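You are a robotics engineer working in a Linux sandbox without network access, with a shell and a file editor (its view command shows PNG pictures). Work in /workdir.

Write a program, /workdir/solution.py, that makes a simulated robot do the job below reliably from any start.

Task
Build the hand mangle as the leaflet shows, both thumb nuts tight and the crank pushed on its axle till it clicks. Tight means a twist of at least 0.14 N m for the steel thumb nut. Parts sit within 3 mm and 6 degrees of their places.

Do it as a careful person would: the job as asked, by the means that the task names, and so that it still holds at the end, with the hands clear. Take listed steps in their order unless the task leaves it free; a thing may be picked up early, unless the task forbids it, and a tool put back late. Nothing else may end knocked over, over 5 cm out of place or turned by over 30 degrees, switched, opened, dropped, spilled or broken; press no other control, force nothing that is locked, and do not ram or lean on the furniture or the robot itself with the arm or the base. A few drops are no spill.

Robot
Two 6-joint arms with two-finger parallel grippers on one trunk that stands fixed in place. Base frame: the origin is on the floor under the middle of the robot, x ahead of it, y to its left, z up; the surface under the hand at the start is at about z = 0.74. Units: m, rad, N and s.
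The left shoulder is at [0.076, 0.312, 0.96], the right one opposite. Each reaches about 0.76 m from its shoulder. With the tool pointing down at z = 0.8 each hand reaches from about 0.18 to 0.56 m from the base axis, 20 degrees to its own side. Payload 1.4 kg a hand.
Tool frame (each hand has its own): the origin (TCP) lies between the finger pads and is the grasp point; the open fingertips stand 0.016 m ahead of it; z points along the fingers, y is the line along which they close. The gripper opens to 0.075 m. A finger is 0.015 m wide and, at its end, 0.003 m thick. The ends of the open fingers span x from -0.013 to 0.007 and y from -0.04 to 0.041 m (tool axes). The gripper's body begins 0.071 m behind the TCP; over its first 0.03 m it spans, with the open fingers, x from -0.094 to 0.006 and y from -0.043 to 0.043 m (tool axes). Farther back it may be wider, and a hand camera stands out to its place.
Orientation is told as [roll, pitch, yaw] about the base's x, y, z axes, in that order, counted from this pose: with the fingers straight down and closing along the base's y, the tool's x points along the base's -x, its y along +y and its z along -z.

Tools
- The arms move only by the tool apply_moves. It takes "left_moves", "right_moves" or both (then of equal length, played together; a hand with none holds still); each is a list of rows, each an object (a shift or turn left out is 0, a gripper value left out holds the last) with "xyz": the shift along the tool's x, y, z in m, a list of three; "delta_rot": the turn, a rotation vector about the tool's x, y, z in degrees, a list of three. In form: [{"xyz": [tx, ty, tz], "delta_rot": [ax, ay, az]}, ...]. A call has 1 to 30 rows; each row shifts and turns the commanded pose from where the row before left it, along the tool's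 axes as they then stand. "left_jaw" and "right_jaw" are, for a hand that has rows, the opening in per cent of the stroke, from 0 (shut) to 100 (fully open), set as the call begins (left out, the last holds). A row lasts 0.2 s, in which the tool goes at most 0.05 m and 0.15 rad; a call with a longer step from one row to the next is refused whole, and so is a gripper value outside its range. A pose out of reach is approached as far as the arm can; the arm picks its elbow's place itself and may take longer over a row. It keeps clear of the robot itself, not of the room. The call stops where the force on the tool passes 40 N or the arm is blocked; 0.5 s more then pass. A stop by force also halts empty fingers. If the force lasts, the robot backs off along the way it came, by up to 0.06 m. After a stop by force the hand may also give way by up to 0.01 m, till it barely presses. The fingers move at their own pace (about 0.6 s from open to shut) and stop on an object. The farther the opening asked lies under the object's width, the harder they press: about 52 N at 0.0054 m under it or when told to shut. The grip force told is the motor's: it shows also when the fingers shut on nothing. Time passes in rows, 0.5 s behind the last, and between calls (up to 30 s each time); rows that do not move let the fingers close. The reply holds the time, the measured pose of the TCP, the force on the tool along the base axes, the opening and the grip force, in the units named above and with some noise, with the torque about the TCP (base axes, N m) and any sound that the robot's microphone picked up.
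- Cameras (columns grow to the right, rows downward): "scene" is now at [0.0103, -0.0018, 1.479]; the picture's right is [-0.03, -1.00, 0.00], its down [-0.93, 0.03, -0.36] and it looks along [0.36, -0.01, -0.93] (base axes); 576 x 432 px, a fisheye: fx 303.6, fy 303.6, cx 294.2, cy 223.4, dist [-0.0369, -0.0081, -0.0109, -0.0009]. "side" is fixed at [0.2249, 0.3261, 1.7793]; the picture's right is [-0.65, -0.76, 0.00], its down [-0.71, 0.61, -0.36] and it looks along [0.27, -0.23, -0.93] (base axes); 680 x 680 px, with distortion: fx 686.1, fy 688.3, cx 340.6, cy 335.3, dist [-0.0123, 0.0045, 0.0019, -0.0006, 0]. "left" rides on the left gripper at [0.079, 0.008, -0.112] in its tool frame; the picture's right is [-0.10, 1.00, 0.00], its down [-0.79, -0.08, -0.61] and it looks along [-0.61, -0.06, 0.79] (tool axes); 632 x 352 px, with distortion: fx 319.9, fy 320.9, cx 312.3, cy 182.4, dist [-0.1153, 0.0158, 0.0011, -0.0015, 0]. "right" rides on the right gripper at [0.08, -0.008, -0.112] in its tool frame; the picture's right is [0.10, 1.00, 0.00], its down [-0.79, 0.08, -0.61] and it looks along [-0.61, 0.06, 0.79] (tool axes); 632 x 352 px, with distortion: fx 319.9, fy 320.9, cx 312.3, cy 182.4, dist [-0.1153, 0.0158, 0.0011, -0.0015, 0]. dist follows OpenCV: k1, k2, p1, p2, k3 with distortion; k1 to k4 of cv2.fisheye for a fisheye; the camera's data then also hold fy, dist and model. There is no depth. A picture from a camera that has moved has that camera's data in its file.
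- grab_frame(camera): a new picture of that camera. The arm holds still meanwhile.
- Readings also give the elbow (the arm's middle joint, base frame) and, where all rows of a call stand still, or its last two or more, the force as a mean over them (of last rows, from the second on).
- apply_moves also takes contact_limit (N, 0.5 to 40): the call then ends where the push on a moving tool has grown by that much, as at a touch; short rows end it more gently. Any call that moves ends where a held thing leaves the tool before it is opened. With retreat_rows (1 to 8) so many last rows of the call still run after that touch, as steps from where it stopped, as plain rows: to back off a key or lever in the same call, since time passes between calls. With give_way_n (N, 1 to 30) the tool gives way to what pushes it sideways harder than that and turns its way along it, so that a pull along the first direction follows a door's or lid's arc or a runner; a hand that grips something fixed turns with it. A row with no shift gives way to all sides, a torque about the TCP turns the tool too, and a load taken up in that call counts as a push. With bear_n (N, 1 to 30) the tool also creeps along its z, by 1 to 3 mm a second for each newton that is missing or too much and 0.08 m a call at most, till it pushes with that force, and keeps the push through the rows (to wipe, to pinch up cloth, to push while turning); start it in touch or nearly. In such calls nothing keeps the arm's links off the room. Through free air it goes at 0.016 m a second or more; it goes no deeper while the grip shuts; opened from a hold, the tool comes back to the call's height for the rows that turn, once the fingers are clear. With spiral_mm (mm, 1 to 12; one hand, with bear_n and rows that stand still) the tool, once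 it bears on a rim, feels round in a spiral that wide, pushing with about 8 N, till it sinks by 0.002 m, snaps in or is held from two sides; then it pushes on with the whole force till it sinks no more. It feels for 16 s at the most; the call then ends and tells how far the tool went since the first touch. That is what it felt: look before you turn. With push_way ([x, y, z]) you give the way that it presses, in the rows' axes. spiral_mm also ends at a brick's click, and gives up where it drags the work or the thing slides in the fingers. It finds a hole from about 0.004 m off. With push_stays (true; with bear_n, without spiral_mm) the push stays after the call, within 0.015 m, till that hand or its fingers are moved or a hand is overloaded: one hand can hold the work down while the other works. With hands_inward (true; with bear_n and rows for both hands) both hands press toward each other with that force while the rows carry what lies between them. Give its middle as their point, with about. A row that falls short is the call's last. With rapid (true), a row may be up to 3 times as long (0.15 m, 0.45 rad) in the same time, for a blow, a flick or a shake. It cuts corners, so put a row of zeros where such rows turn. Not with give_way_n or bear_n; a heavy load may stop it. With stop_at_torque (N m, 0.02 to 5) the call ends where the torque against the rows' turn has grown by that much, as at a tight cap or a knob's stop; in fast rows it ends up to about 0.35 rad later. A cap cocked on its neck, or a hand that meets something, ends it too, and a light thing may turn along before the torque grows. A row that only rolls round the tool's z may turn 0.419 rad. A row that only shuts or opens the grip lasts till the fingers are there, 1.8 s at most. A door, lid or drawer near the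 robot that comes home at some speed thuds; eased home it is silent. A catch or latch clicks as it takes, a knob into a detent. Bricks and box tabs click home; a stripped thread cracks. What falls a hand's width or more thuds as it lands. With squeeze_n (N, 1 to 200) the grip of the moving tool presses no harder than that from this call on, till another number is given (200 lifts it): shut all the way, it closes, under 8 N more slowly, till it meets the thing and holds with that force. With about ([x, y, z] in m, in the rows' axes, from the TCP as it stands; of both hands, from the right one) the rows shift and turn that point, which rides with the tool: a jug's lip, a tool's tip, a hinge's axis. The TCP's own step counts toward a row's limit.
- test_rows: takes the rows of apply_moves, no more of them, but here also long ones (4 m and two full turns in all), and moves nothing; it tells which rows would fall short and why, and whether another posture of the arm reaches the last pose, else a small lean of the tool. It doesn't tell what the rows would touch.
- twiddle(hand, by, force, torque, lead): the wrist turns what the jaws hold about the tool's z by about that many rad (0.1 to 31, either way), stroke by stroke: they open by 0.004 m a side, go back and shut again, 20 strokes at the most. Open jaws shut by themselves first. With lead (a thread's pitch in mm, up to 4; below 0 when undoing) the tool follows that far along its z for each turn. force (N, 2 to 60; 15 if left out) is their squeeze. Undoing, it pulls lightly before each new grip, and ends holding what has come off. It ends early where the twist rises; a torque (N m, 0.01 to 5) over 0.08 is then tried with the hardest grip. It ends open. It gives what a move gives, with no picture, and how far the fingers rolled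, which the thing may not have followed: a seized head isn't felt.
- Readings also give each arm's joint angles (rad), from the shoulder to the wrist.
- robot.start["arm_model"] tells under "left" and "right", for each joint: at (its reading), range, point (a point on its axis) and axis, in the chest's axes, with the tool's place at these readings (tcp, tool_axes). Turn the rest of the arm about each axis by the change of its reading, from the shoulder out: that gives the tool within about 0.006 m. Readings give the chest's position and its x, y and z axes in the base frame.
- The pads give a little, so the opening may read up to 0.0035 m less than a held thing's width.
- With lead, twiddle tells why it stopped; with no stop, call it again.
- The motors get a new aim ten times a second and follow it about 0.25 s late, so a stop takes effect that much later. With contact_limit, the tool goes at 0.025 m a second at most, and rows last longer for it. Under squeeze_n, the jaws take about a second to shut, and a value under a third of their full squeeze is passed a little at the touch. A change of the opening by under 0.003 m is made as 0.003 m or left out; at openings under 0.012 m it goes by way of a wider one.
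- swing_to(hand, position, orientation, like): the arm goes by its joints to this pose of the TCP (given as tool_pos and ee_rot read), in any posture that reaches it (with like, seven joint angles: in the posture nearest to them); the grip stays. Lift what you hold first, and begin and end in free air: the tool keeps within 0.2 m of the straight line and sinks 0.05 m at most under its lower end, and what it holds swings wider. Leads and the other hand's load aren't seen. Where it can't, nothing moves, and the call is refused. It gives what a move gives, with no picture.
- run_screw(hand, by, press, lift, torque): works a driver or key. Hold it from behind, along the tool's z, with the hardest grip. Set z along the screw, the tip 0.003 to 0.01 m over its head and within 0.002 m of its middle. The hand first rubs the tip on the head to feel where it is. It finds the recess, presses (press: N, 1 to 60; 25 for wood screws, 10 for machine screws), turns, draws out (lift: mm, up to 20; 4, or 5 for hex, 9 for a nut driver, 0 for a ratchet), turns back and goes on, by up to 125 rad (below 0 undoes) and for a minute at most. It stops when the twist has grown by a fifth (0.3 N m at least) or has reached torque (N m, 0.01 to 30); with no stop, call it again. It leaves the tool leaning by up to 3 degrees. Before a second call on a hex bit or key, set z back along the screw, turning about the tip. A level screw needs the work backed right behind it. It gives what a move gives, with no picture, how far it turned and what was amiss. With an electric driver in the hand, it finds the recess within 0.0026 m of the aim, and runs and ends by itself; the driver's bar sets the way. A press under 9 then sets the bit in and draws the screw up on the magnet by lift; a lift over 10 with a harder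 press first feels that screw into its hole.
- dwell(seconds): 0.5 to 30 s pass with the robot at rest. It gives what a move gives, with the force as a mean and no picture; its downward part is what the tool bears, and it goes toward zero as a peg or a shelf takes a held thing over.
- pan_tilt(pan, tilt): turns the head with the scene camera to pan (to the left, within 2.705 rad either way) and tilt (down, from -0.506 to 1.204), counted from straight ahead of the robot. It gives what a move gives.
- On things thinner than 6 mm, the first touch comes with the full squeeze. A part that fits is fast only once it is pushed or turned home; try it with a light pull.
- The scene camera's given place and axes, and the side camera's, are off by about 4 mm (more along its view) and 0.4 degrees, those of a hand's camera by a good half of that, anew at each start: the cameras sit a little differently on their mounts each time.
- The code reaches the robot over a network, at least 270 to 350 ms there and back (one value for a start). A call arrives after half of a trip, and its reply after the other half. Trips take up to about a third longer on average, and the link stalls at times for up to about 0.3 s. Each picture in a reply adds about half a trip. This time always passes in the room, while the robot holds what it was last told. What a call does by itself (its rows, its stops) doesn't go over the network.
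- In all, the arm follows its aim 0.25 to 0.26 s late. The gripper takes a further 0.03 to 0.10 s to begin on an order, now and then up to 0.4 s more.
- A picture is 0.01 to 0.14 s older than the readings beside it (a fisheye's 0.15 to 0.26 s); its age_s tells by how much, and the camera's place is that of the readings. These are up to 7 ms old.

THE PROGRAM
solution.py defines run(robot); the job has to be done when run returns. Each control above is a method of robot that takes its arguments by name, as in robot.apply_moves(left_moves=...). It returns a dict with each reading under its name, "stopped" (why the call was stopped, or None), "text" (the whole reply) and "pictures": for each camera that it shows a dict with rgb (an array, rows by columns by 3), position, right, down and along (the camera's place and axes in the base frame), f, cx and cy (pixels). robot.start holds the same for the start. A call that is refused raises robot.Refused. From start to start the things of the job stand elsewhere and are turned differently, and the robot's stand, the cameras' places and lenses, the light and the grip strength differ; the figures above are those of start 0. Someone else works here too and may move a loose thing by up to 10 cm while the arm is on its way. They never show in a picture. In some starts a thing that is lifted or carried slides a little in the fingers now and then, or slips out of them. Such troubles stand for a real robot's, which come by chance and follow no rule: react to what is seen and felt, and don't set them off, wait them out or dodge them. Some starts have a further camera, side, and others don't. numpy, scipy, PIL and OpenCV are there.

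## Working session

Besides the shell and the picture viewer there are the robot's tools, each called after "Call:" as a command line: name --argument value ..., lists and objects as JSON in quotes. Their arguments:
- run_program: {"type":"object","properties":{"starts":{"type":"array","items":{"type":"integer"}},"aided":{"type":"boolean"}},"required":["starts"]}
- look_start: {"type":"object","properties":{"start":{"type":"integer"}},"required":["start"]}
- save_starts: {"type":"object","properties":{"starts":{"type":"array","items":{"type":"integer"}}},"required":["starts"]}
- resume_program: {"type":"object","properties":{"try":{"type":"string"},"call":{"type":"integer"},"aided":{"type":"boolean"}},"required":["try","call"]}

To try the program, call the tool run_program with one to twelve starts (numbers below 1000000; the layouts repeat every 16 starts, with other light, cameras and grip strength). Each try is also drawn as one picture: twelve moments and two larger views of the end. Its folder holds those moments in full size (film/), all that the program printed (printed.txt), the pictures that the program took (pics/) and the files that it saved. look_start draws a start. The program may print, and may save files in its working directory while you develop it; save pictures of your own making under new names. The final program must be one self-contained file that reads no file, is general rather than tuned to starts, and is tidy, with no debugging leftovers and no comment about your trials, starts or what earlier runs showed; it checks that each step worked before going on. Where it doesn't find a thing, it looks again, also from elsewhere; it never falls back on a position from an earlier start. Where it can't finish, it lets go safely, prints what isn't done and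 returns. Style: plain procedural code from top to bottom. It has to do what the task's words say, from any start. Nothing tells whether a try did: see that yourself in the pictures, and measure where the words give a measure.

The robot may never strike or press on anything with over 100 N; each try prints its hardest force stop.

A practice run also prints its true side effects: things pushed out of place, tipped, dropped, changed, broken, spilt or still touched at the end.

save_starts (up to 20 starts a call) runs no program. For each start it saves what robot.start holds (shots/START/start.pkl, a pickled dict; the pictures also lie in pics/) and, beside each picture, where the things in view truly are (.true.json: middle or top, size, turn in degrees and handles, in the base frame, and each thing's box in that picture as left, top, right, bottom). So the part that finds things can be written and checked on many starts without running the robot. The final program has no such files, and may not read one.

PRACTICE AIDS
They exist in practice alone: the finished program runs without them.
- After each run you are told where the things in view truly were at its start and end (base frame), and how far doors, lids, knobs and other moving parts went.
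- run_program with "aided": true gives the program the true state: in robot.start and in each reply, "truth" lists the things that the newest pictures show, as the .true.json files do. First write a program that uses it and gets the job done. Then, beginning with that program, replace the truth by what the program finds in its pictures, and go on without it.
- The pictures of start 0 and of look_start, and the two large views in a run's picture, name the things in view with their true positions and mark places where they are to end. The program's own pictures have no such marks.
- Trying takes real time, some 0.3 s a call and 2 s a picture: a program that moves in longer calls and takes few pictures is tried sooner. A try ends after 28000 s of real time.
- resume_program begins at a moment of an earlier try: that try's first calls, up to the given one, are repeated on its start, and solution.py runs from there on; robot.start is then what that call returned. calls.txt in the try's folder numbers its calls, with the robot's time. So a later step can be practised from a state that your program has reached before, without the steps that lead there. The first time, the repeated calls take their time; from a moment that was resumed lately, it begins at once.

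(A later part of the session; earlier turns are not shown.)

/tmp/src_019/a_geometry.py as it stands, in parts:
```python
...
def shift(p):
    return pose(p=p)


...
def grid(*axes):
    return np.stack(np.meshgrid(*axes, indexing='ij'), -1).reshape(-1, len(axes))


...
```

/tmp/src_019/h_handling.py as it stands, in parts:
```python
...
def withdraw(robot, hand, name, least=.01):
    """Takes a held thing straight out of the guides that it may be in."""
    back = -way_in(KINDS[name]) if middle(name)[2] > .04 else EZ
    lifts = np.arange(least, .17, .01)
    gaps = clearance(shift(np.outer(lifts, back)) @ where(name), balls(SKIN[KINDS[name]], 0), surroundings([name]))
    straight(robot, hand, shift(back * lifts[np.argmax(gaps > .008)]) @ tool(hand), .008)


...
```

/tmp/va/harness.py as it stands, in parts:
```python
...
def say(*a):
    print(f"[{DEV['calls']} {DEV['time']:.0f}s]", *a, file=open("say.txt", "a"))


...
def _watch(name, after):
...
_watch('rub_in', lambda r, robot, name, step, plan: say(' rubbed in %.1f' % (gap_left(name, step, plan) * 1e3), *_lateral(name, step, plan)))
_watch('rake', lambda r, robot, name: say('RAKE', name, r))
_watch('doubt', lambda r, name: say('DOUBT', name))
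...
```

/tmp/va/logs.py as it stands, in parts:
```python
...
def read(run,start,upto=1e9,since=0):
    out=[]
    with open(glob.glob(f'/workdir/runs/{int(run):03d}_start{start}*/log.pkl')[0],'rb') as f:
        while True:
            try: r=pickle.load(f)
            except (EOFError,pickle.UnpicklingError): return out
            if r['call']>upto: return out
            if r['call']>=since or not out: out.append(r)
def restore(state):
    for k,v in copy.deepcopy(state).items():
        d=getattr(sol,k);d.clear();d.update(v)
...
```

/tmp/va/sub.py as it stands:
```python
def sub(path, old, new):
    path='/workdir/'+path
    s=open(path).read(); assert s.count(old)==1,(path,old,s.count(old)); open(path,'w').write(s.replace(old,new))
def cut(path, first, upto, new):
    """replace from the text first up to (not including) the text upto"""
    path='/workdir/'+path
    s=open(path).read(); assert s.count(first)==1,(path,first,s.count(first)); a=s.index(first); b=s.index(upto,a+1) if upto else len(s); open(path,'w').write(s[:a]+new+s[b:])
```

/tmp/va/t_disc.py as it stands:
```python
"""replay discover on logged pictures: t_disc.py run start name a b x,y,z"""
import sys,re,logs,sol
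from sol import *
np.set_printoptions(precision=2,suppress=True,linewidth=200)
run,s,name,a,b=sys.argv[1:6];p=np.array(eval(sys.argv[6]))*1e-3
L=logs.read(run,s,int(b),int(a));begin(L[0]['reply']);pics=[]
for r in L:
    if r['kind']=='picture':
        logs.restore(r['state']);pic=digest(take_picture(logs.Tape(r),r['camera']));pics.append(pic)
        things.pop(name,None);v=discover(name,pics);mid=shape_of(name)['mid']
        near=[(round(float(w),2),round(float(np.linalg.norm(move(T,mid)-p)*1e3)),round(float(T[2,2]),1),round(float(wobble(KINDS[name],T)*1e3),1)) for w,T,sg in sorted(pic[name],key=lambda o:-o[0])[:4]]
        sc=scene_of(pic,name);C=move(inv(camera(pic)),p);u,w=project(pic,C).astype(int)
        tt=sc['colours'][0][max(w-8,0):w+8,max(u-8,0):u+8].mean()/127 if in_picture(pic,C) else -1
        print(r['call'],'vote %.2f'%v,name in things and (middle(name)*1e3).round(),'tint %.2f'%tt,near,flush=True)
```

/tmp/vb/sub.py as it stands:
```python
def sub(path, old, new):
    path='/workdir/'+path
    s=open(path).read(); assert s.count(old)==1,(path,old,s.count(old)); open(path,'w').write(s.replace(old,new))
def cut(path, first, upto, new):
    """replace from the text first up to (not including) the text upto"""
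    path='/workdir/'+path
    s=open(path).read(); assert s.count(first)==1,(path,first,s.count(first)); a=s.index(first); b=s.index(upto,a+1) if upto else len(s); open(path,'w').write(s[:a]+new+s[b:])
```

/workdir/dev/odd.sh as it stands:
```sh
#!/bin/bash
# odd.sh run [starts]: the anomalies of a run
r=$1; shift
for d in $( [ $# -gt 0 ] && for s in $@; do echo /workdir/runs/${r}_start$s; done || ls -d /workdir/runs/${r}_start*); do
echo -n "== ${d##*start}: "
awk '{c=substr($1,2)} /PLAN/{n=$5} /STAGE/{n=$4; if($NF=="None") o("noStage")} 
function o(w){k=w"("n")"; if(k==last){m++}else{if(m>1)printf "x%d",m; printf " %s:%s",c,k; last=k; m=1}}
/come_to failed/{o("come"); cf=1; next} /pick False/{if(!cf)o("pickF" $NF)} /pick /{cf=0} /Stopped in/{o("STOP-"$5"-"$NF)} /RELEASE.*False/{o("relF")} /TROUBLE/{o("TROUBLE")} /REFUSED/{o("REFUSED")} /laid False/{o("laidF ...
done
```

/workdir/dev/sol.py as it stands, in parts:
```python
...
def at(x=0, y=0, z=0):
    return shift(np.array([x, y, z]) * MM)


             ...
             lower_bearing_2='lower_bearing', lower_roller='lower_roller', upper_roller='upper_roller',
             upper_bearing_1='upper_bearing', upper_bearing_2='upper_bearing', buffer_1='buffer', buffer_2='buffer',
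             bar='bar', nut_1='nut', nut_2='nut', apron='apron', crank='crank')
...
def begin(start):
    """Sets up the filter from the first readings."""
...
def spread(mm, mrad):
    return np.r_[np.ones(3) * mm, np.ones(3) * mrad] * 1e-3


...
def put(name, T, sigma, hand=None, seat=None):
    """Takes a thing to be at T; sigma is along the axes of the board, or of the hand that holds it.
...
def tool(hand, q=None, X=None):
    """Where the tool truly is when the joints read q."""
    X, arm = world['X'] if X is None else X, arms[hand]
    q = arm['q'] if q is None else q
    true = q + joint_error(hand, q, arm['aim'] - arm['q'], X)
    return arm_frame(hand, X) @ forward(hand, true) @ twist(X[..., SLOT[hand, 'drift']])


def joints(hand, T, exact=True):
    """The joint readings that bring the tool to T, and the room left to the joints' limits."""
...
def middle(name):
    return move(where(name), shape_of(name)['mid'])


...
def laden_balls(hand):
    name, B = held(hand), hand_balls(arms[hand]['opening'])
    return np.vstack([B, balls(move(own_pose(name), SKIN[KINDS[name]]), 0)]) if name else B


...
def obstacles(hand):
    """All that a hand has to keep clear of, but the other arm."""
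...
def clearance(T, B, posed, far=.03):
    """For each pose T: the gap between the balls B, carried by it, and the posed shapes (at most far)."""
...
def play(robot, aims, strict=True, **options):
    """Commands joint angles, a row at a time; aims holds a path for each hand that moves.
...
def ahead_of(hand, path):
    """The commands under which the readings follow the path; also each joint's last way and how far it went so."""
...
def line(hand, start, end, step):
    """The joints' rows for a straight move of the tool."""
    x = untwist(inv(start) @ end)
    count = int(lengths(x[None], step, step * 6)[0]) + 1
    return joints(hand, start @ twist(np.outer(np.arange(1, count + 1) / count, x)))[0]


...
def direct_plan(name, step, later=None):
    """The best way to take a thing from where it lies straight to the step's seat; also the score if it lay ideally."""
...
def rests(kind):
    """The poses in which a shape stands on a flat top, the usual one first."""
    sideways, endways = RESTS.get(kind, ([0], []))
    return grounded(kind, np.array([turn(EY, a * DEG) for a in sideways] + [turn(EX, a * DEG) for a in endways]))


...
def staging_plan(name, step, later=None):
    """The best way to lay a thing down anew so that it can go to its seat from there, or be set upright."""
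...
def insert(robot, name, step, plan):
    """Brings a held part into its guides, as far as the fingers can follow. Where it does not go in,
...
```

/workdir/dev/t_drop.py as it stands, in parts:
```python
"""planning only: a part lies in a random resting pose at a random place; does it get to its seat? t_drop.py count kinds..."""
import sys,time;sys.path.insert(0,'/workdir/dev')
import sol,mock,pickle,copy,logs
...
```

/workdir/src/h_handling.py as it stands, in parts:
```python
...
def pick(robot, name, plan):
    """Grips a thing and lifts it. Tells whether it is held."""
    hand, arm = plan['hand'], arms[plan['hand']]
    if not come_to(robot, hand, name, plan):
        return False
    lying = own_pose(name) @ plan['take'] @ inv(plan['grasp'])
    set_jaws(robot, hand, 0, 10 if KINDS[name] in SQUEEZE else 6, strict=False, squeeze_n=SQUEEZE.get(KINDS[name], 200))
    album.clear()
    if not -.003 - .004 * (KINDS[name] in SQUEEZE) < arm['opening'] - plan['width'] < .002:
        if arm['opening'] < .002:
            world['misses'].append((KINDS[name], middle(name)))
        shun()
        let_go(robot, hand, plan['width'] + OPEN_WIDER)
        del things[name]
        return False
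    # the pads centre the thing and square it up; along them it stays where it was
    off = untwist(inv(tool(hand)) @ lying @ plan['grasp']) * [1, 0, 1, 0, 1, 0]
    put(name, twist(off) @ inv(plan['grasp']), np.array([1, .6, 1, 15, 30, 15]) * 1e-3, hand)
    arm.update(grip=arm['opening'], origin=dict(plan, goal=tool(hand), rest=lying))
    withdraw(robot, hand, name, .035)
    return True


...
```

```bash
cd /workdir/dev; timeout 300 python3 t_disc.py 019 48 buffer_2 512 530 4.5,-182.5,64; cat > /tmp/pk.py <<'E'
import sys,time;sys.path.insert(0,'/workdir/dev')
import logs,sol
from sol import *
np.set_printoptions(precision=1,suppress=True,linewidth=200)
L=logs.read('019',48,520,515);begin(L[0]['reply'])
r=[r for r in L if r['kind']=='picture'][-1];logs.restore(r['state'])
for T in rests('buffer'):
    put('buffer_2',at(4.5,-182.5,55.7)@T,spread(1,10))
    p=direct_plan('buffer_2',10);s=staging_plan('buffer_2',10);print(p['score'],p['hand'],s and (s['score'],s['rest'][:3,3]))
E
timeout 200 python3 /tmp/pk.py
```

```text
516 vote 0.17 [   4. -184.   64.] tint 0.71 [(0.17, 1, 1.0, 0.0), (0.16, 1, 1.0, 0.0), (0.16, 1, 1.0, 0.0), (0.15, 1, 1.0, 0.0)]
518 vote 0.80 [   3. -184.   64.] tint 0.70 [(0.6, 2, 1.0, 0.0), (0.6, 2, 1.0, 0.0), (0.6, 2, 1.0, 0.0), (0.59, 2, 1.0, 0.0)]
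520 vote 1.39 [   4. -184.   64.] tint 0.89 [(0.6, 2, 1.0, 0.0), (0.59, 2, 1.0, 0.0), (0.59, 2, 1.0, 0.0), (0.58, 2, 1.0, 0.0)]
522 vote 2.04 [   4. -184.   64.] tint 0.83 [(0.63, 1, 1.0, 0.0), (0.62, 1, 1.0, 0.0), (0.62, 1, 1.0, 0.0), (0.6, 1, 1.0, 0.0)]
524 vote 2.04 [   4. -184.   64.] tint -1.00 []
528 vote 2.04 [   4. -184.   64.] tint -1.00 []
530 vote 2.04 [   4. -184.   64.] tint -1.00 []
0.979261462097681 right (np.float64(6.58201504044807), array([ 0.1, -0.3,  0. ]))
-5.254651617327162 left (np.float64(5.4715922777491635), array([ 0. , -0.3,  0. ]))
0.979261462097681 right (np.float64(6.58201504044807), array([ 0.1, -0.3,  0. ]))
```

```bash
cd /workdir; python3 - <<'E'
import sys;sys.path.insert(0,'/workdir/dev')
from sub import *
sub('src/h_handling.py','''    withdraw(robot, hand, name, .035)
    return True
''','''    if not lift_inward(robot, hand, name):
        withdraw(robot, hand, name, .035)
    return True


def lift_inward(robot, hand, name):
    """Takes a held thing from near the table's edge low over the board, if there is a way."""
    T, inward = tool(hand), -.19 - middle(name)[0]
    runs = shift(grid(np.linspace(0, inward, 9), [0], np.arange(.012, .06, .004))).reshape(9, -1, 4, 4) @ T
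    clear = ((clearance(runs, laden_balls(hand), obstacles(hand), .01) > .007) & (joints(hand, runs, False)[1] > .04)).all(0)
    if inward < .02 or not clear.any():
        return False
    up, over = runs[[0, 6], clear.argmax()]
    end = runs[-1, max(clear.argmax(), 6)]
    path = np.vstack([line(hand, T, up, .008), line(hand, up, over, .016), line(hand, over, end, .012)])
    play(robot, {hand: ahead_of(hand, path)[0]}, strict=False)
    return True
''')
sub('dev/harness.py',"_watch('rake',","_watch('lift_inward', lambda r, robot, hand, name: r and say(' inward', middle(name) * 1e3))\n_watch('rake',")
E
grep -n "def grid" -A4 src/a_geometry.py; ./mk dev/harness.py dev/x_second.py; cd dev; (timeout 560 python3 t_mock.py 3 > /tmp/m3.txt 2>&1 & mkdir -p /tmp/mk2; wait); tail -5 /tmp/m3.txt; ls -t say.txt /tmp/mock*/say.txt 2>/dev/null | head -1; sed -n 1,30p t_mock.py
```

```text
90:def grid(*axes):
91-    return np.stack(np.meshgrid(*axes, indexing='ij'), -1).reshape(-1, len(axes))
92-
93-
94-def products(*sets):
3065 solution.py
The mangle is built.
3 robot 1391 cpu 114 pics 158 16
/tmp/mock3/say.txt
"""runs solution.py on the mock robot"""
import sys,os,time,importlib.util,mock
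os.makedirs('/tmp/mock'+sys.argv[1],exist_ok=True);os.chdir('/tmp/mock'+sys.argv[1]);os.system('rm -f say.txt log.pkl')
spec=importlib.util.spec_from_file_location('S','/workdir/solution.py');S=importlib.util.module_from_spec(spec);spec.loader.exec_module(S)
start=int(sys.argv[1]);robot=mock.Mock(S,start);S.DEV['mock']=True
def find_board(r):
    mock.lay_out(S,start);return True
S.find_board=find_board;S.record=lambda *a,**k:None
for f in ('pick',):
    inner=S.pick
    def pick(r,name,plan): robot.width=plan['width'];return inner(r,name,plan)
    S.pick=pick
tighten_=S.tighten
def tighten(r,name): robot.width=.024;return tighten_(r,name)
S.tighten=tighten
plan_=S.handle_plan
def handle_plan(*a):
    p=plan_(*a);robot.width=p['width'];return p
S.handle_plan=handle_plan
t=time.time();S.run(robot);print(start,'robot',round(robot.t),'cpu',round(time.time()-t),'pics',robot.pics,len(S.built_in()))
```

```bash
cd /workdir; grep -E "inward|TROUBLE|Stopped|STAGE" /tmp/mock3/say.txt | cut -c1-170; cd dev; (timeout 280 python3 t_plan.py 0 1 2 4 5 6 > /tmp/p1.txt 2>&1 & timeout 280 python3 t_plan.py 7 10 11 12 13 15 > /tmp/p2.txt 2>&1; wait); cut -c1-260 /tmp/p1.txt /tmp/p2.txt
```

```text
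[28 50s] STAGE apron [  92.9 -310.4   28.4] up [0. 0. 1.] ('right', 6.6, array([-116.,  -70.,    0.]), array([0., 0., 1.]), 40, 40)
[42 83s] STAGE buffer_1 [-248.9   58.2    8.1] up [0. 0. 1.] ('left', 6.8, array([-168.,  166.,    0.]), array([0., 0., 1.]), 0, 0)
[49 106s]  inward [-190.9   57.1   44.1]
[57 118s] STAGE buffer_2 [-278.3 -168.3   -3. ] up [ 0.  0. -1.] ('right', 6.7, array([  -8., -186.,    0.]), array([0., 0., 1.]), 20, 20)
[64 141s]  inward [-190.3 -167.4   33.1]
0 31s None apron>-140,-166(6.4) lower_2>-136,166(6.2) nut_1>-8,-186(6.8) nut_2>-168,-282(6.1) DRAG 1.3 1.3 upper_1>-168,166(6.6) nut_1>-136,-90(6.4) DRAG 1.3 1.3
1 29s None apron>-116,-70(6.7) upper_2>-40,-186(6.7) lower_1>-200,166(6.0)r1 buffer_2>56,-186(6.3) DRAG 1.3 1.3 lower_1>-200,134(5.4)r3 DRAG 1.3 1.3
2 38s None pan!NOPLACE apron>-116,-94(6.7) upper_1>-40,-186(6.5) upper_2>-136,-346(6.5) lower_1>-200,198(6.4) nut_2>-40,-314(5.7) buffer_2>-72,-346(6.6) pan>-128,158(4.2) DRAG 1.3 1.3 [pan 0.3] lower_2>-104,230(6.3) nut_1>-136,38(6.7) DRAG 1.3 1.3
4 28s None lower_1>-72,166(6.1) nut_2>-72,-346(6.8) buffer_2>-136,-346(6.9) DRAG 1.3 1.3 pan>-152,182(4.6) upper_1>-168,294(6.8) DRAG 1.3 1.3
5 32s None apron>-116,-94(6.7) upper_2>-104,198(6.4) lower_2>24,-186(6.5) nut_1>-104,38(6.0) nut_2>-104,-346(5.3)r2 nut_2>-104,-346(6.4)r1 nut_2>-72,-346(6.9) buffer_1>-104,-314(6.5) DRAG 1.3 1.3 DRAG 1.3 1.3
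6 31s None apron>-140,-166(6.4) lower_2>-136,230(6.2) nut_1>-168,-314(5.3)r2 nut_1>-8,-314(6.5) buffer_1>-8,-186(6.4) DRAG 1.3 1.3 nut_1>-136,-90(6.3) DRAG 1.3 1.3
7 27s None apron>-140,194(5.8) upper_2>24,-186(6.6) nut_1>-136,-346(6.9) DRAG 1.3 1.3 DRAG 1.3 1.3
10 35s None apron>-140,194(7.0) upper_1>-40,-186(6.5) upper_2>56,-186(6.6) nut_1>-40,-314(5.8) buffer_1>-168,-282(5.0)r1 buffer_1>-104,-346(6.0) buffer_2>-136,134(6.5) DRAG 1.3 1.3 lower_2>-104,-122(5.6) nut_1>-136,-122(6.3) DRAG 1.3 1.3
11 32s None apron>-140,-166(6.4) upper_1>-168,166(6.7) lower_2>-136,70(6.0) nut_1>24,-186(6.3) buffer_2>-104,166(6.5) DRAG 1.3 1.3 nut_2>-136,-90(6.9) DRAG 1.3 1.3
12 39s None pan>-8,-346(6.1) apron>-116,-94(6.7) upper_1>-136,198(6.5) upper_2>-40,-186(6.6) lower_1>-167,-314(5.4)r1 nut_1>24,-186(6.7) buffer_2>-168,-250(4.9)r1 buffer_2>-168,-250(6.0) DRAG 1.3 1.3 lower_1>-40,-346(6.0)r3 nut_1>-136,38(6.3) DRAG 1.3 1.3
13 38s None apron>4,-178(6.4) upper_2>-136,166(6.5) buffer_1>-168,-282(6.6) DRAG 1.3 1.3 nut_2>-136,-58(6.7) apron>4,-346(7.0) DRAG 1.3 1.3
15 30s None apron>-140,182(6.9) upper_2>24,-186(6.5) lower_1>-40,-186(6.1) lower_2>-104,134(6.0) nut_1>-168,-282(6.5) buffer_2>-136,-154(5.8) DRAG 1.3 1.3 nut_2>-136,-346(6.9) DRAG 1.3 1.3
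```

```bash
cd /workdir; rm -rf /tmp/src_020; cp -r src /tmp/src_020
rm -f runs/017_start*/log.pkl runs/015_start*/log.pkl runs/014_start*/log.pkl; df -h /workdir | tail -1; ./mk dev/harness.py dev/x_second.py
```

```text
/dev/vda        252G   25G   58G  30% /
3065 solution.py
```

Call:
run_program --starts '[60,61,62,63,64,65,66,67,68,69,70,71]' --aided true

```text
start 60: the program ran to its end; ended at 3227 s after 1260 calls; force stops 0; side effects: mangle nut0 is still touched; picture: runs/020_start60/film.png
truly, at the start (base frame, m): drip pan middle [0.637, -0.307, 0.76], turned -125.0 degrees; side frame middle [0.65, 0.265, 0.798], turned 0.0 degrees; lower bearing middle [0.349, 0.26, 0.76], turned -99.0 degrees; upper bearing middle [0.331, 0.126, 0.759], turned -142.0 degrees; rubber buffer middle [0.462, 0.166, 0.759], turned -99.0 degrees; side frame middle [0.575, 0.265, 0.798], turned 0.0 degrees; lower bearing middle [0.397, 0.249, 0.76], turned -58.0 degrees; upper bearing middle [0.346, 0.011, 0.765], turned 174.0 degrees; rubber buffer middle [0.423, -0.33, 0.749], turned -162.0 degrees; lower roller middle [0.53, 0.411, 0.768], turned -90.0 degrees; upper roller middle [0.519, 0.347, 0.768], turned -90.0 degrees; pressure bar middle [0.405, 0.06, 0.766], turned -90.0 degrees; feed apron middle [0.595, -0.185, 0.779], turned 0.0 degrees; steel thumb nut middle [0.382, -0.275, 0.759], turned 170.0 degrees; steel thumb nut middle [0.452, -0.278, 0.759], turned 120.0 degrees; mangle crank middle [0.458, -0.17, 0.763], turned -90.0 degrees
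truly, at the end (base frame, m): drip pan middle [0.425, 0.03, 0.782], turned -96.0 degrees; side frame middle [0.416, -0.065, 0.82], turned 84.0 degrees; lower bearing middle [0.416, -0.065, 0.804], turned 84.0 degrees; upper bearing middle [0.436, 0.128, 0.865], turned 84.0 degrees; rubber buffer middle [0.436, 0.128, 0.877], turned -60.0 degrees; side frame middle [0.436, 0.128, 0.82], turned -96.0 degrees; lower bearing middle [0.436, 0.129, 0.804], turned -96.0 degrees; upper bearing middle [0.416, -0.065, 0.865], turned 84.0 degrees; rubber buffer middle [0.415, -0.065, 0.879], turned 152.0 degrees; lower roller middle [0.426, 0.033, 0.815], turned 174.0 degrees; upper roller middle [0.425, 0.021, 0.849], turned -6.0 degrees; pressure bar middle [0.426, 0.031, 0.893], turned -96.0 degrees; feed apron middle [0.412, -0.148, 0.779], turned -6.0 degrees; steel thumb nut middle [0.452, 0.126, 0.909], turned 53.0 degrees; steel thumb nut middle [0.398, -0.063, 0.909], turned -101.0 degrees; mangle crank middle [0.265, -0.193, 0.763], turned -96.0 degrees
time up 14

start 61: the program ran to its end; ended at 2575 s after 1050 calls; force stops 0; side effects: none; picture: runs/020_start61/film.png
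truly, at the start (base frame, m): drip pan middle [0.555, -0.279, 0.76], turned -166.0 degrees; side frame middle [0.6, 0.265, 0.798], turned 0.0 degrees; lower bearing middle [0.431, 0.089, 0.76], turned -85.0 degrees; upper bearing middle [0.386, 0.293, 0.765], turned -149.0 degrees; rubber buffer middle [0.306, -0.184, 0.759], turned 18.0 degrees; side frame middle [0.525, 0.265, 0.798], turned 0.0 degrees; lower bearing middle [0.414, 0.022, 0.76], turned -118.0 degrees; upper bearing middle [0.282, 0.116, 0.759], turned 148.0 degrees; rubber buffer middle [0.448, -0.102, 0.759], turned -16.0 degrees; lower roller middle [0.48, 0.411, 0.768], turned -90.0 degrees; upper roller middle [0.469, 0.347, 0.768], turned -90.0 degrees; pressure bar middle [0.355, 0.06, 0.766], turned -90.0 degrees; feed apron middle [0.545, -0.185, 0.779], turned 0.0 degrees; steel thumb nut middle [0.414, -0.265, 0.759], turned -71.0 degrees; steel thumb nut middle [0.338, -0.133, 0.759], turned 152.0 degrees; mangle crank middle [0.408, -0.17, 0.763], turned -90.0 degrees
truly, at the end (base frame, m): drip pan middle [0.531, 0.067, 0.782], turned -91.0 degrees; side frame middle [0.53, -0.029, 0.82], turned 90.0 degrees; lower bearing middle [0.532, 0.166, 0.804], turned -90.0 degrees; upper bearing middle [0.531, 0.166, 0.865], turned -90.0 degrees; rubber buffer middle [0.532, 0.166, 0.877], turned 128.0 degrees; side frame middle [0.531, 0.165, 0.82], turned -90.0 degrees; lower bearing middle [0.53, -0.029, 0.804], turned -90.0 degrees; upper bearing middle [0.53, -0.03, 0.865], turned 90.0 degrees; rubber buffer middle [0.531, -0.029, 0.877], turned 174.0 degrees; lower roller middle [0.531, 0.069, 0.815], turned 180.0 degrees; upper roller middle [0.53, 0.058, 0.849], turned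 0.0 degrees; pressure bar middle [0.531, 0.068, 0.892], turned -90.0 degrees; feed apron middle [0.475, 0.068, 0.801], turned 90.0 degrees; steel thumb nut middle [0.513, -0.029, 0.909], turned 34.0 degrees; steel thumb nut middle [0.549, 0.165, 0.909], turned 92.0 degrees; mangle crank middle [0.53, -0.082, 0.819], turned 0.0 degrees
The mangle is built.

start 62: the program ran to its end; ended at 2809 s after 1152 calls; force stops 0; side effects: none; picture: runs/020_start62/film.png
truly, at the start (base frame, m): drip pan middle [0.662, -0.384, 0.76], turned -160.0 degrees; side frame middle [0.65, 0.165, 0.798], turned 0.0 degrees; lower bearing middle [0.326, 0.087, 0.754], turned 39.0 degrees; upper bearing middle [0.359, 0.18, 0.765], turned -7.0 degrees; rubber buffer middle [0.483, 0.071, 0.759], turned 173.0 degrees; side frame middle [0.575, 0.165, 0.798], turned 0.0 degrees; lower bearing middle [0.469, -0.09, 0.76], turned -88.0 degrees; upper bearing middle [0.333, 0.232, 0.759], turned -102.0 degrees; rubber buffer middle [0.369, -0.231, 0.759], turned 31.0 degrees; lower roller middle [0.53, 0.311, 0.768], turned -90.0 degrees; upper roller middle [0.519, 0.247, 0.768], turned -90.0 degrees; pressure bar middle [0.405, -0.04, 0.766], turned -90.0 degrees; feed apron middle [0.582, -0.214, 0.779], turned 5.0 degrees; steel thumb nut middle [0.33, -0.149, 0.751], turned 119.0 degrees; steel thumb nut middle [0.499, -0.367, 0.759], turned -80.0 degrees; mangle crank middle [0.458, -0.27, 0.763], turned -90.0 degrees
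truly, at the end (base frame, m): drip pan middle [0.583, -0.03, 0.782], turned -90.0 degrees; side frame middle [0.582, -0.125, 0.82], turned 90.0 degrees; lower bearing middle [0.581, 0.07, 0.804], turned -90.0 degrees; upper bearing middle [0.581, 0.07, 0.865], turned 90.0 degrees; rubber buffer middle [0.581, 0.069, 0.879], turned -113.0 degrees; side frame middle [0.582, 0.07, 0.82], turned -90.0 degrees; lower bearing middle [0.582, -0.125, 0.804], turned -90.0 degrees; upper bearing middle [0.583, -0.125, 0.865], turned 90.0 degrees; rubber buffer middle [0.582, -0.125, 0.877], turned 98.0 degrees; lower roller middle [0.582, -0.029, 0.815], turned -180.0 degrees; upper roller middle [0.582, -0.037, 0.849], turned 0.0 degrees; pressure bar middle [0.582, -0.027, 0.893], turned -90.0 degrees; feed apron middle [0.527, -0.028, 0.801], turned 90.0 degrees; steel thumb nut middle [0.6, 0.069, 0.909], turned -52.0 degrees; steel thumb nut middle [0.565, -0.125, 0.909], turned -81.0 degrees; mangle crank middle [0.583, -0.178, 0.819], turned 0.0 degrees
The mangle is built.

start 63: the program ran to its end; ended at 3827 s after 1359 calls; force stops 0; side effects: none; picture: runs/020_start63/film.png
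truly, at the start (base frame, m): drip pan middle [0.545, -0.315, 0.76], turned 0.0 degrees; side frame middle [0.6, 0.215, 0.798], turned 0.0 degrees; lower bearing middle [0.285, 0.289, 0.756], turned -153.0 degrees; upper bearing middle [0.424, 0.068, 0.765], turned 173.0 degrees; rubber buffer middle [0.431, -0.314, 0.759], turned -56.0 degrees; side frame middle [0.525, 0.215, 0.798], turned 0.0 degrees; lower bearing middle [0.301, 0.245, 0.76], turned -38.0 degrees; upper bearing middle [0.276, -0.009, 0.754], turned -7.0 degrees; rubber buffer middle [0.274, -0.267, 0.749], turned 61.0 degrees; lower roller middle [0.48, 0.361, 0.768], turned -90.0 degrees; upper roller middle [0.469, 0.297, 0.768], turned -90.0 degrees; pressure bar middle [0.355, 0.01, 0.766], turned -90.0 degrees; feed apron middle [0.545, -0.235, 0.779], turned 0.0 degrees; steel thumb nut middle [0.332, -0.382, 0.748], turned 109.0 degrees; steel thumb nut middle [0.375, -0.319, 0.759], turned -94.0 degrees; mangle crank middle [0.408, -0.22, 0.763], turned -90.0 degrees
truly, at the end (base frame, m): drip pan middle [0.532, 0.019, 0.782], turned 89.0 degrees; side frame middle [0.531, -0.078, 0.82], turned 90.0 degrees; lower bearing middle [0.532, -0.078, 0.804], turned 90.0 degrees; upper bearing middle [0.531, 0.116, 0.865], turned -90.0 degrees; rubber buffer middle [0.531, -0.078, 0.879], turned -21.0 degrees; side frame middle [0.532, 0.116, 0.82], turned -90.0 degrees; lower bearing middle [0.532, 0.116, 0.804], turned -90.0 degrees; upper bearing middle [0.531, -0.078, 0.865], turned -90.0 degrees; rubber buffer middle [0.531, 0.116, 0.879], turned 148.0 degrees; lower roller middle [0.532, 0.019, 0.815], turned 180.0 degrees; upper roller middle [0.531, 0.009, 0.849], turned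 0.0 degrees; pressure bar middle [0.532, 0.018, 0.894], turned -90.0 degrees; feed apron middle [0.424, 0.049, 0.78], turned -129.0 degrees; steel thumb nut middle [0.55, 0.116, 0.909], turned 32.0 degrees; steel thumb nut middle [0.513, -0.078, 0.909], turned -156.0 degrees; mangle crank middle [0.393, -0.22, 0.763], turned -90.0 degrees
solution.py:737: RuntimeWarning: invalid value encountered in cast
  u, v = np.moveaxis((uv + 1.5).astype(np.int32), -1, 0)
Not done: putting in the apron failed; the steps after it are not done.

start 64: the program ran to its end; ended at 2296 s after 896 calls; force stops 0; side effects: none; picture: runs/020_start64/film.png
truly, at the start (base frame, m): drip pan middle [0.595, -0.265, 0.76], turned 0.0 degrees; side frame middle [0.65, 0.265, 0.798], turned 0.0 degrees; lower bearing middle [0.524, 0.233, 0.76], turned 48.0 degrees; upper bearing middle [0.369, 0.231, 0.765], turned -175.0 degrees; rubber buffer middle [0.493, 0.109, 0.759], turned -171.0 degrees; side frame middle [0.575, 0.265, 0.798], turned 0.0 degrees; lower bearing middle [0.348, 0.11, 0.76], turned -114.0 degrees; upper bearing middle [0.441, 0.283, 0.765], turned 85.0 degrees; rubber buffer middle [0.464, -0.029, 0.759], turned 147.0 degrees; lower roller middle [0.53, 0.411, 0.768], turned -90.0 degrees; upper roller middle [0.519, 0.347, 0.768], turned -90.0 degrees; pressure bar middle [0.405, 0.06, 0.766], turned -90.0 degrees; feed apron middle [0.595, -0.185, 0.779], turned 0.0 degrees; steel thumb nut middle [0.384, -0.148, 0.759], turned 179.0 degrees; steel thumb nut middle [0.464, -0.325, 0.751], turned -114.0 degrees; mangle crank middle [0.458, -0.17, 0.763], turned -90.0 degrees
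truly, at the end (base frame, m): drip pan middle [0.583, 0.069, 0.782], turned 89.0 degrees; side frame middle [0.583, -0.029, 0.82], turned 90.0 degrees; lower bearing middle [0.582, -0.029, 0.804], turned 90.0 degrees; upper bearing middle [0.583, -0.029, 0.865], turned -90.0 degrees; rubber buffer middle [0.584, 0.165, 0.879], turned -156.0 degrees; side frame middle [0.583, 0.165, 0.82], turned -90.0 degrees; lower bearing middle [0.583, 0.165, 0.804], turned 90.0 degrees; upper bearing middle [0.583, 0.165, 0.865], turned 90.0 degrees; lower roller middle [0.582, 0.068, 0.815], turned 180.0 degrees; upper roller middle [0.583, 0.058, 0.849], turned 0.0 degrees; pressure bar middle [0.583, 0.068, 0.893], turned -90.0 degrees; feed apron middle [0.529, 0.067, 0.801], turned 90.0 degrees; steel thumb nut middle [0.601, 0.164, 0.909], turned -44.0 degrees; steel thumb nut middle [0.566, -0.029, 0.909], turned 73.0 degrees; mangle crank middle [0.583, -0.083, 0.819], turned 0.0 degrees; yellow t-shirt middle [0.617, -0.546, 0.766], its own corners (two of the hem, then the upper outer ends) [[0.635, -0.554, 0.741], [0.601, -0.495, 0.741], [0.579, -0.459, 0.745], [0.683, -0.619, 0.741]], the middle of its top edge [0.617, -0.431, 0.741], 24% lying open
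The mangle is built.

start 65: the program ran to its end; ended at 3045 s after 1143 calls; force stops 0; side effects: none; picture: runs/020_start65/film.png
truly, at the start (base frame, m): drip pan middle [0.595, -0.365, 0.76], turned 0.0 degrees; side frame middle [0.65, 0.165, 0.798], turned 0.0 degrees; lower bearing middle [0.333, 0.089, 0.756], turned 104.0 degrees; upper bearing middle [0.524, 0.193, 0.765], turned 47.0 degrees; rubber buffer middle [0.428, -0.345, 0.759], turned 119.0 degrees; side frame middle [0.575, 0.165, 0.798], turned 0.0 degrees; lower bearing middle [0.484, 0.047, 0.76], turned -165.0 degrees; upper bearing middle [0.347, -0.155, 0.765], turned -168.0 degrees; rubber buffer middle [0.654, -0.435, 0.748], turned 138.0 degrees; lower roller middle [0.53, 0.311, 0.768], turned -90.0 degrees; upper roller middle [0.519, 0.247, 0.768], turned -90.0 degrees; pressure bar middle [0.405, -0.04, 0.766], turned -90.0 degrees; feed apron middle [0.592, -0.233, 0.779], turned 163.0 degrees; steel thumb nut middle [0.466, -0.399, 0.759], turned -27.0 degrees; steel thumb nut middle [0.428, -0.19, 0.759], turned -26.0 degrees; mangle crank middle [0.458, -0.27, 0.763], turned -90.0 degrees
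truly, at the end (base frame, m): drip pan middle [0.574, -0.03, 0.782], turned 90.0 degrees; side frame middle [0.575, -0.126, 0.82], turned 91.0 degrees; lower bearing middle [0.573, 0.068, 0.804], turned -89.0 degrees; upper bearing middle [0.573, 0.068, 0.865], turned 91.0 degrees; rubber buffer middle [0.576, -0.126, 0.877], turned 33.0 degrees; side frame middle [0.573, 0.068, 0.82], turned -89.0 degrees; lower bearing middle [0.575, -0.126, 0.804], turned -89.0 degrees; upper bearing middle [0.575, -0.126, 0.865], turned 91.0 degrees; rubber buffer middle [0.574, 0.069, 0.879], turned 23.0 degrees; lower roller middle [0.574, -0.029, 0.815], turned -179.0 degrees; upper roller middle [0.574, -0.039, 0.849], turned 1.0 degrees; pressure bar middle [0.575, -0.029, 0.893], turned -90.0 degrees; feed apron middle [0.52, -0.029, 0.801], turned -90.0 degrees; steel thumb nut middle [0.558, -0.126, 0.909], turned 79.0 degrees; steel thumb nut middle [0.591, 0.068, 0.909], turned 31.0 degrees; mangle crank middle [0.576, -0.18, 0.819], turned 1.0 degrees
The mangle is built.

start 66: the program ran to its end; ended at 3275 s after 1264 calls; force stops 0; side effects: none; picture: runs/020_start66/film.png
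truly, at the start (base frame, m): drip pan middle [0.689, -0.38, 0.76], turned -26.0 degrees; side frame middle [0.65, 0.165, 0.798], turned 0.0 degrees; lower bearing middle [0.334, 0.143, 0.755], turned -99.0 degrees; upper bearing middle [0.329, -0.043, 0.758], turned 8.0 degrees; rubber buffer middle [0.477, 0.081, 0.759], turned -118.0 degrees; side frame middle [0.575, 0.165, 0.798], turned 0.0 degrees; lower bearing middle [0.355, 0.223, 0.76], turned -58.0 degrees; upper bearing middle [0.332, -0.092, 0.759], turned 53.0 degrees; rubber buffer middle [0.536, -0.414, 0.759], turned -135.0 degrees; lower roller middle [0.53, 0.311, 0.768], turned -90.0 degrees; upper roller middle [0.519, 0.247, 0.768], turned -90.0 degrees; pressure bar middle [0.405, -0.04, 0.766], turned -90.0 degrees; feed apron middle [0.595, -0.285, 0.779], turned 0.0 degrees; steel thumb nut middle [0.405, -0.342, 0.759], turned 61.0 degrees; steel thumb nut middle [0.328, -0.31, 0.752], turned 94.0 degrees; mangle crank middle [0.458, -0.27, 0.763], turned -90.0 degrees
truly, at the end (base frame, m): drip pan middle [0.578, -0.028, 0.782], turned 89.0 degrees; side frame middle [0.576, -0.125, 0.82], turned 89.0 degrees; lower bearing middle [0.576, -0.125, 0.804], turned 89.0 degrees; upper bearing middle [0.579, 0.07, 0.865], turned 89.0 degrees; rubber buffer middle [0.579, 0.069, 0.877], turned -45.0 degrees; side frame middle [0.579, 0.069, 0.82], turned -91.0 degrees; lower bearing middle [0.579, 0.069, 0.804], turned -91.0 degrees; upper bearing middle [0.576, -0.125, 0.865], turned 89.0 degrees; rubber buffer middle [0.577, -0.125, 0.878], turned -118.0 degrees; lower roller middle [0.578, -0.028, 0.815], turned 179.0 degrees; upper roller middle [0.577, -0.038, 0.849], turned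 -1.0 degrees; pressure bar middle [0.577, -0.028, 0.893], turned -91.0 degrees; feed apron middle [0.522, -0.028, 0.801], turned 89.0 degrees; steel thumb nut middle [0.596, 0.069, 0.909], turned 157.0 degrees; steel thumb nut middle [0.559, -0.125, 0.909], turned 61.0 degrees; mangle crank middle [0.575, -0.178, 0.819], turned -1.0 degrees
The mangle is built.

start 67: the program ran to its end; ended at 2418 s after 985 calls; force stops 0; side effects: none; picture: runs/020_start67/film.png
truly, at the start (base frame, m): drip pan middle [0.511, -0.351, 0.76], turned 99.0 degrees; side frame middle [0.6, 0.215, 0.798], turned 0.0 degrees; lower bearing middle [0.485, 0.204, 0.76], turned 82.0 degrees; upper bearing middle [0.422, 0.239, 0.765], turned -62.0 degrees; rubber buffer middle [0.296, 0.078, 0.759], turned 68.0 degrees; side frame middle [0.525, 0.215, 0.798], turned 0.0 degrees; lower bearing middle [0.312, 0.323, 0.76], turned -64.0 degrees; upper bearing middle [0.438, 0.067, 0.765], turned -130.0 degrees; rubber buffer middle [0.266, -0.149, 0.748], turned 68.0 degrees; lower roller middle [0.48, 0.361, 0.768], turned -90.0 degrees; upper roller middle [0.469, 0.297, 0.768], turned -90.0 degrees; pressure bar middle [0.355, 0.01, 0.766], turned -90.0 degrees; feed apron middle [0.642, -0.292, 0.779], turned 41.0 degrees; steel thumb nut middle [0.391, -0.349, 0.759], turned 50.0 degrees; steel thumb nut middle [0.47, -0.156, 0.759], turned -5.0 degrees; mangle crank middle [0.408, -0.22, 0.763], turned -90.0 degrees
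truly, at the end (base frame, m): drip pan middle [0.529, 0.017, 0.782], turned -91.0 degrees; side frame middle [0.528, -0.079, 0.82], turned 89.0 degrees; lower bearing middle [0.528, -0.078, 0.804], turned 89.0 degrees; upper bearing middle [0.531, 0.116, 0.865], turned -91.0 degrees; rubber buffer middle [0.531, 0.116, 0.878], turned 157.0 degrees; side frame middle [0.531, 0.116, 0.82], turned -91.0 degrees; lower bearing middle [0.531, 0.116, 0.804], turned -91.0 degrees; upper bearing middle [0.528, -0.078, 0.865], turned -91.0 degrees; rubber buffer middle [0.527, -0.078, 0.879], turned 22.0 degrees; lower roller middle [0.529, 0.018, 0.815], turned 179.0 degrees; upper roller middle [0.53, 0.009, 0.849], turned -1.0 degrees; pressure bar middle [0.529, 0.019, 0.893], turned -91.0 degrees; feed apron middle [0.475, 0.019, 0.801], turned 89.0 degrees; steel thumb nut middle [0.511, -0.078, 0.909], turned 167.0 degrees; steel thumb nut middle [0.548, 0.115, 0.909], turned 29.0 degrees; mangle crank middle [0.529, -0.132, 0.819], turned 0.0 degrees
The mangle is built.

start 68: the program ran to its end; ended at 3468 s after 1237 calls; force stops 0; side effects: mangle apron is still touched; picture: runs/020_start68/film.png
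truly, at the start (base frame, m): drip pan middle [0.631, -0.392, 0.76], turned -172.0 degrees; side frame middle [0.6, 0.165, 0.798], turned 0.0 degrees; lower bearing middle [0.284, 0.057, 0.755], turned 144.0 degrees; upper bearing middle [0.313, 0.237, 0.765], turned 82.0 degrees; rubber buffer middle [0.428, -0.126, 0.759], turned 101.0 degrees; side frame middle [0.525, 0.165, 0.798], turned 0.0 degrees; lower bearing middle [0.426, 0.042, 0.76], turned 31.0 degrees; upper bearing middle [0.445, 0.198, 0.765], turned -170.0 degrees; rubber buffer middle [0.43, -0.429, 0.748], turned -16.0 degrees; lower roller middle [0.48, 0.311, 0.768], turned -90.0 degrees; upper roller middle [0.469, 0.247, 0.768], turned -90.0 degrees; pressure bar middle [0.355, -0.04, 0.766], turned -90.0 degrees; feed apron middle [0.624, -0.266, 0.779], turned 89.0 degrees; steel thumb nut middle [0.492, -0.188, 0.759], turned 94.0 degrees; steel thumb nut middle [0.297, -0.197, 0.759], turned 129.0 degrees; mangle crank middle [0.408, -0.27, 0.763], turned -90.0 degrees
truly, at the end (base frame, m): drip pan middle [0.425, 0.025, 0.782], turned -95.0 degrees; side frame middle [0.418, -0.07, 0.82], turned 85.0 degrees; lower bearing middle [0.418, -0.07, 0.804], turned -95.0 degrees; upper bearing middle [0.435, 0.125, 0.865], turned 85.0 degrees; rubber buffer middle [0.434, 0.125, 0.879], turned 153.0 degrees; side frame middle [0.435, 0.124, 0.82], turned -95.0 degrees; lower bearing middle [0.435, 0.124, 0.804], turned 85.0 degrees; upper bearing middle [0.418, -0.07, 0.865], turned -95.0 degrees; rubber buffer middle [0.418, -0.069, 0.877], turned -83.0 degrees; lower roller middle [0.426, 0.026, 0.815], turned 175.0 degrees; upper roller middle [0.425, 0.015, 0.849], turned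 -5.0 degrees; pressure bar middle [0.425, 0.027, 0.893], turned -95.0 degrees; feed apron middle [0.409, -0.354, 0.831], turned 23.0 degrees; steel thumb nut middle [0.451, 0.122, 0.909], turned -75.0 degrees; steel thumb nut middle [0.399, -0.068, 0.909], turned 102.0 degrees; mangle crank middle [0.268, -0.199, 0.763], turned -95.0 degrees
time up 14

start 69: the program ran to its end; ended at 2866 s after 1161 calls; force stops 1, the hardest at 42 N; side effects: none; picture: runs/020_start69/film.png
truly, at the start (base frame, m): drip pan middle [0.607, -0.343, 0.76], turned 1.0 degrees; side frame middle [0.6, 0.215, 0.798], turned 0.0 degrees; lower bearing middle [0.393, 0.151, 0.76], turned 9.0 degrees; upper bearing middle [0.368, 0.224, 0.765], turned -7.0 degrees; rubber buffer middle [0.275, -0.304, 0.748], turned 91.0 degrees; side frame middle [0.525, 0.215, 0.798], turned 0.0 degrees; lower bearing middle [0.297, 0.051, 0.76], turned 176.0 degrees; upper bearing middle [0.27, 0.237, 0.754], turned 26.0 degrees; rubber buffer middle [0.377, -0.302, 0.759], turned 47.0 degrees; lower roller middle [0.48, 0.361, 0.768], turned -90.0 degrees; upper roller middle [0.469, 0.297, 0.768], turned -90.0 degrees; pressure bar middle [0.355, 0.01, 0.766], turned -90.0 degrees; feed apron middle [0.545, -0.235, 0.779], turned 0.0 degrees; steel thumb nut middle [0.284, -0.104, 0.751], turned -155.0 degrees; steel thumb nut middle [0.279, -0.167, 0.752], turned -88.0 degrees; mangle crank middle [0.408, -0.22, 0.763], turned -90.0 degrees
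truly, at the end (base frame, m): drip pan middle [0.526, 0.019, 0.782], turned 89.0 degrees; side frame middle [0.525, -0.079, 0.82], turned 89.0 degrees; lower bearing middle [0.527, 0.116, 0.804], turned -91.0 degrees; upper bearing middle [0.528, 0.116, 0.865], turned -91.0 degrees; rubber buffer middle [0.527, 0.116, 0.879], turned -151.0 degrees; side frame middle [0.528, 0.116, 0.82], turned -91.0 degrees; lower bearing middle [0.525, -0.079, 0.804], turned -91.0 degrees; upper bearing middle [0.526, -0.079, 0.865], turned 89.0 degrees; lower roller middle [0.526, 0.018, 0.815], turned 179.0 degrees; upper roller middle [0.527, 0.009, 0.849], turned -1.0 degrees; pressure bar middle [0.528, 0.019, 0.893], turned -91.0 degrees; feed apron middle [0.472, 0.019, 0.801], turned 89.0 degrees; steel thumb nut middle [0.546, 0.115, 0.909], turned 120.0 degrees; steel thumb nut middle [0.508, -0.078, 0.909], turned 58.0 degrees; mangle crank middle [0.526, -0.132, 0.819], turned 0.0 degrees; yellow t-shirt middle [0.567, -0.596, 0.766], its own corners (two of the hem, then the upper outer ends) [[0.585, -0.604, 0.741], [0.551, -0.546, 0.741], [0.529, -0.509, 0.745], [0.633, -0.669, 0.741]], the middle of its top edge [0.566, -0.481, 0.741], 24% lying open
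The mangle is built.

start 70: the program ran to its end; ended at 2583 s after 1019 calls; force stops 0; side effects: none; picture: runs/020_start70/film.png
truly, at the start (base frame, m): drip pan middle [0.642, -0.454, 0.76], turned -147.0 degrees; side frame middle [0.65, 0.115, 0.798], turned 0.0 degrees; lower bearing middle [0.473, -0.173, 0.76], turned -164.0 degrees; upper bearing middle [0.507, 0.137, 0.765], turned -89.0 degrees; rubber buffer middle [0.333, -0.316, 0.748], turned 129.0 degrees; side frame middle [0.575, 0.115, 0.798], turned 0.0 degrees; lower bearing middle [0.347, -0.033, 0.76], turned -88.0 degrees; upper bearing middle [0.464, -0.043, 0.765], turned 18.0 degrees; rubber buffer middle [0.517, -0.384, 0.759], turned -29.0 degrees; lower roller middle [0.53, 0.261, 0.768], turned -90.0 degrees; upper roller middle [0.519, 0.197, 0.768], turned -90.0 degrees; pressure bar middle [0.405, -0.09, 0.766], turned -90.0 degrees; feed apron middle [0.587, -0.29, 0.779], turned -9.0 degrees; steel thumb nut middle [0.407, -0.48, 0.752], turned 180.0 degrees; steel thumb nut middle [0.456, -0.451, 0.759], turned 175.0 degrees; mangle crank middle [0.458, -0.32, 0.763], turned -90.0 degrees
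truly, at the end (base frame, m): drip pan middle [0.579, -0.079, 0.782], turned -90.0 degrees; side frame middle [0.579, -0.174, 0.82], turned 90.0 degrees; lower bearing middle [0.581, 0.021, 0.804], turned -90.0 degrees; upper bearing middle [0.58, 0.021, 0.865], turned -91.0 degrees; rubber buffer middle [0.579, 0.021, 0.878], turned -110.0 degrees; side frame middle [0.58, 0.02, 0.82], turned -91.0 degrees; lower bearing middle [0.579, -0.174, 0.804], turned -90.0 degrees; upper bearing middle [0.579, -0.175, 0.865], turned -91.0 degrees; rubber buffer middle [0.579, -0.174, 0.879], turned -76.0 degrees; lower roller middle [0.58, -0.077, 0.815], turned 180.0 degrees; upper roller middle [0.579, -0.087, 0.849], turned -1.0 degrees; pressure bar middle [0.58, -0.078, 0.894], turned -90.0 degrees; feed apron middle [0.525, -0.077, 0.801], turned 90.0 degrees; steel thumb nut middle [0.598, 0.02, 0.909], turned 79.0 degrees; steel thumb nut middle [0.562, -0.174, 0.909], turned -61.0 degrees; mangle crank middle [0.58, -0.227, 0.819], turned 0.0 degrees
The mangle is built.

start 71: the program ran to its end; ended at 1096 s after 412 calls; force stops 0; side effects: none; picture: runs/020_start71/film.png
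truly, at the start (base frame, m): drip pan middle [0.545, -0.315, 0.76], turned 0.0 degrees; side frame middle [0.6, 0.215, 0.798], turned 0.0 degrees; lower bearing middle [0.415, 0.108, 0.76], turned -150.0 degrees; upper bearing middle [0.413, 0.063, 0.765], turned 91.0 degrees; rubber buffer middle [0.395, -0.128, 0.759], turned -1.0 degrees; side frame middle [0.525, 0.215, 0.798], turned 0.0 degrees; lower bearing middle [0.348, 0.195, 0.76], turned 12.0 degrees; upper bearing middle [0.298, -0.038, 0.765], turned -26.0 degrees; rubber buffer middle [0.341, -0.251, 0.759], turned 14.0 degrees; lower roller middle [0.48, 0.361, 0.768], turned -90.0 degrees; upper roller middle [0.469, 0.297, 0.768], turned -90.0 degrees; pressure bar middle [0.355, 0.01, 0.766], turned -90.0 degrees; feed apron middle [0.545, -0.235, 0.779], turned 0.0 degrees; steel thumb nut middle [0.381, -0.358, 0.759], turned 159.0 degrees; steel thumb nut middle [0.48, -0.183, 0.759], turned -69.0 degrees; mangle crank middle [0.408, -0.22, 0.763], turned -90.0 degrees
truly, at the end (base frame, m): drip pan middle [0.503, -0.32, 0.76], turned -1.0 degrees; side frame middle [0.589, 0.215, 0.798], turned 0.0 degrees; lower bearing middle [0.404, 0.109, 0.76], turned -150.0 degrees; upper bearing middle [0.401, 0.064, 0.765], turned 91.0 degrees; rubber buffer middle [0.382, -0.127, 0.759], turned -2.0 degrees; side frame middle [0.514, 0.215, 0.798], turned 0.0 degrees; lower bearing middle [0.337, 0.197, 0.76], turned 11.0 degrees; upper bearing middle [0.555, -0.167, 0.765], turned -90.0 degrees; rubber buffer middle [0.327, -0.249, 0.759], turned 14.0 degrees; lower roller middle [0.47, 0.362, 0.768], turned -90.0 degrees; upper roller middle [0.458, 0.298, 0.768], turned -90.0 degrees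; pressure bar middle [0.343, 0.012, 0.766], turned -90.0 degrees; feed apron middle [0.395, 0.218, 0.779], turned -44.0 degrees; steel thumb nut middle [0.394, -0.324, 0.759], turned 110.0 degrees; steel thumb nut middle [0.467, -0.182, 0.759], turned -69.0 degrees; mangle crank middle [0.395, -0.219, 0.763], turned -90.0 degrees
Not done: putting in the pan failed; the steps after it are not done.
```

```bash
cd /workdir
dev/odd.sh 020; for s in 60 63 68 71; do grep MARK runs/020_start$s/say.txt | tail -1; done
```

```text
== 60:  117:!lay_down-one(buffer_2) 261:relF(pan) 265:come(pan)x3 356:!line_up-reach(frame_2) 431:lined4(frame_2) 782:!line_up-course(buffer_2) 829:lined6(buffer_2) 875:!lay_down-one(nut_1) 889:come(nut_1) 954:lined3(nut_1) 1114:!stroke-fingers(nut_2) 1260:TIME(nut_1) end 3227s]
== 61:  255:lined4(pan) 734:!wind-one(nut_2) 969:lined5(apron) end 2575s]
== 62:  343:relF(pan) 343:lined7(pan) 770:lined4(buffer_2) end 2808s]
== 63:  164:!pick-one(pan) 564:!pick-one(bar) 626:!pick-one(nut_2) 727:lined4(nut_1) 925:!try_step-one(apron) 967:!pick-one(apron) 1092:findF(apron)x2 1206:noStage(apron) 1325:findF(apron) end 3826s]
== 64:  292:come(lR)x2 end 2296s]
== 65:  72:!lay_down-down(buffer_2) 86:come(buffer_2)x2 110:!come_to-one(buffer_2) 113:!free_hands-one(buffer_2)x3 138:!lay_down-down(buffer_2) 380:come(lR) 848:!try_step-one(apron) 868:noStage(apron) 976:findF(apron) end 3045s]
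== 66:  52:noStage(pan) 155:come(nut_2) 332:relF(pan) 332:lined4(pan) 487:come(lR) 683:lined6(uB1) 1134:!line_up-one(crank) 1201:lined5(crank) end 3275s]
== 67:  224:lined5(frame_1) 305:lined3(lB2) 338:come(lR) end 2417s]
== 68:  291:come(lR) 379:relF(lR) 907:!sink-one(apron) 1032:findF(apron)x2 1237:TIME(apron) end 3467s]
== 69:  104:come(nut_1) 115:!lay_down-one(nut_1) 139:!lay_down-down(nut_1) 156:come(nut_1)x2 172:!lay_down-down(nut_1) 396:lined3(pan) end 2866s]
== 70:  33:noStage(pan) 80:come(nut_2) 111:noStage(pan) 205:relF(pan) 532:!pick-one(buffer_1) 931:relF(crank) end 2583s]
== 71:  77:noStage(pan)x2 122:come(pan) 168:relF(pan)x2 222:!try_step-one(pan) 245:noStage(pan) 342:relF(pan) 345:come(pan) 352:!try_step-reach(pan) 363:noStage(pan) 375:!pick-one(pan) end 1096s]
[1151 2879s] MARK step nut_1 real 5604 cpu 308 MB 395
[1359 3826s] MARK end  real 6352 cpu 667 MB 456
[1144 3127s] MARK step 14 real 5978 cpu 453 MB 439
[412 1096s] MARK end  real 2453 cpu 286 MB 463
```

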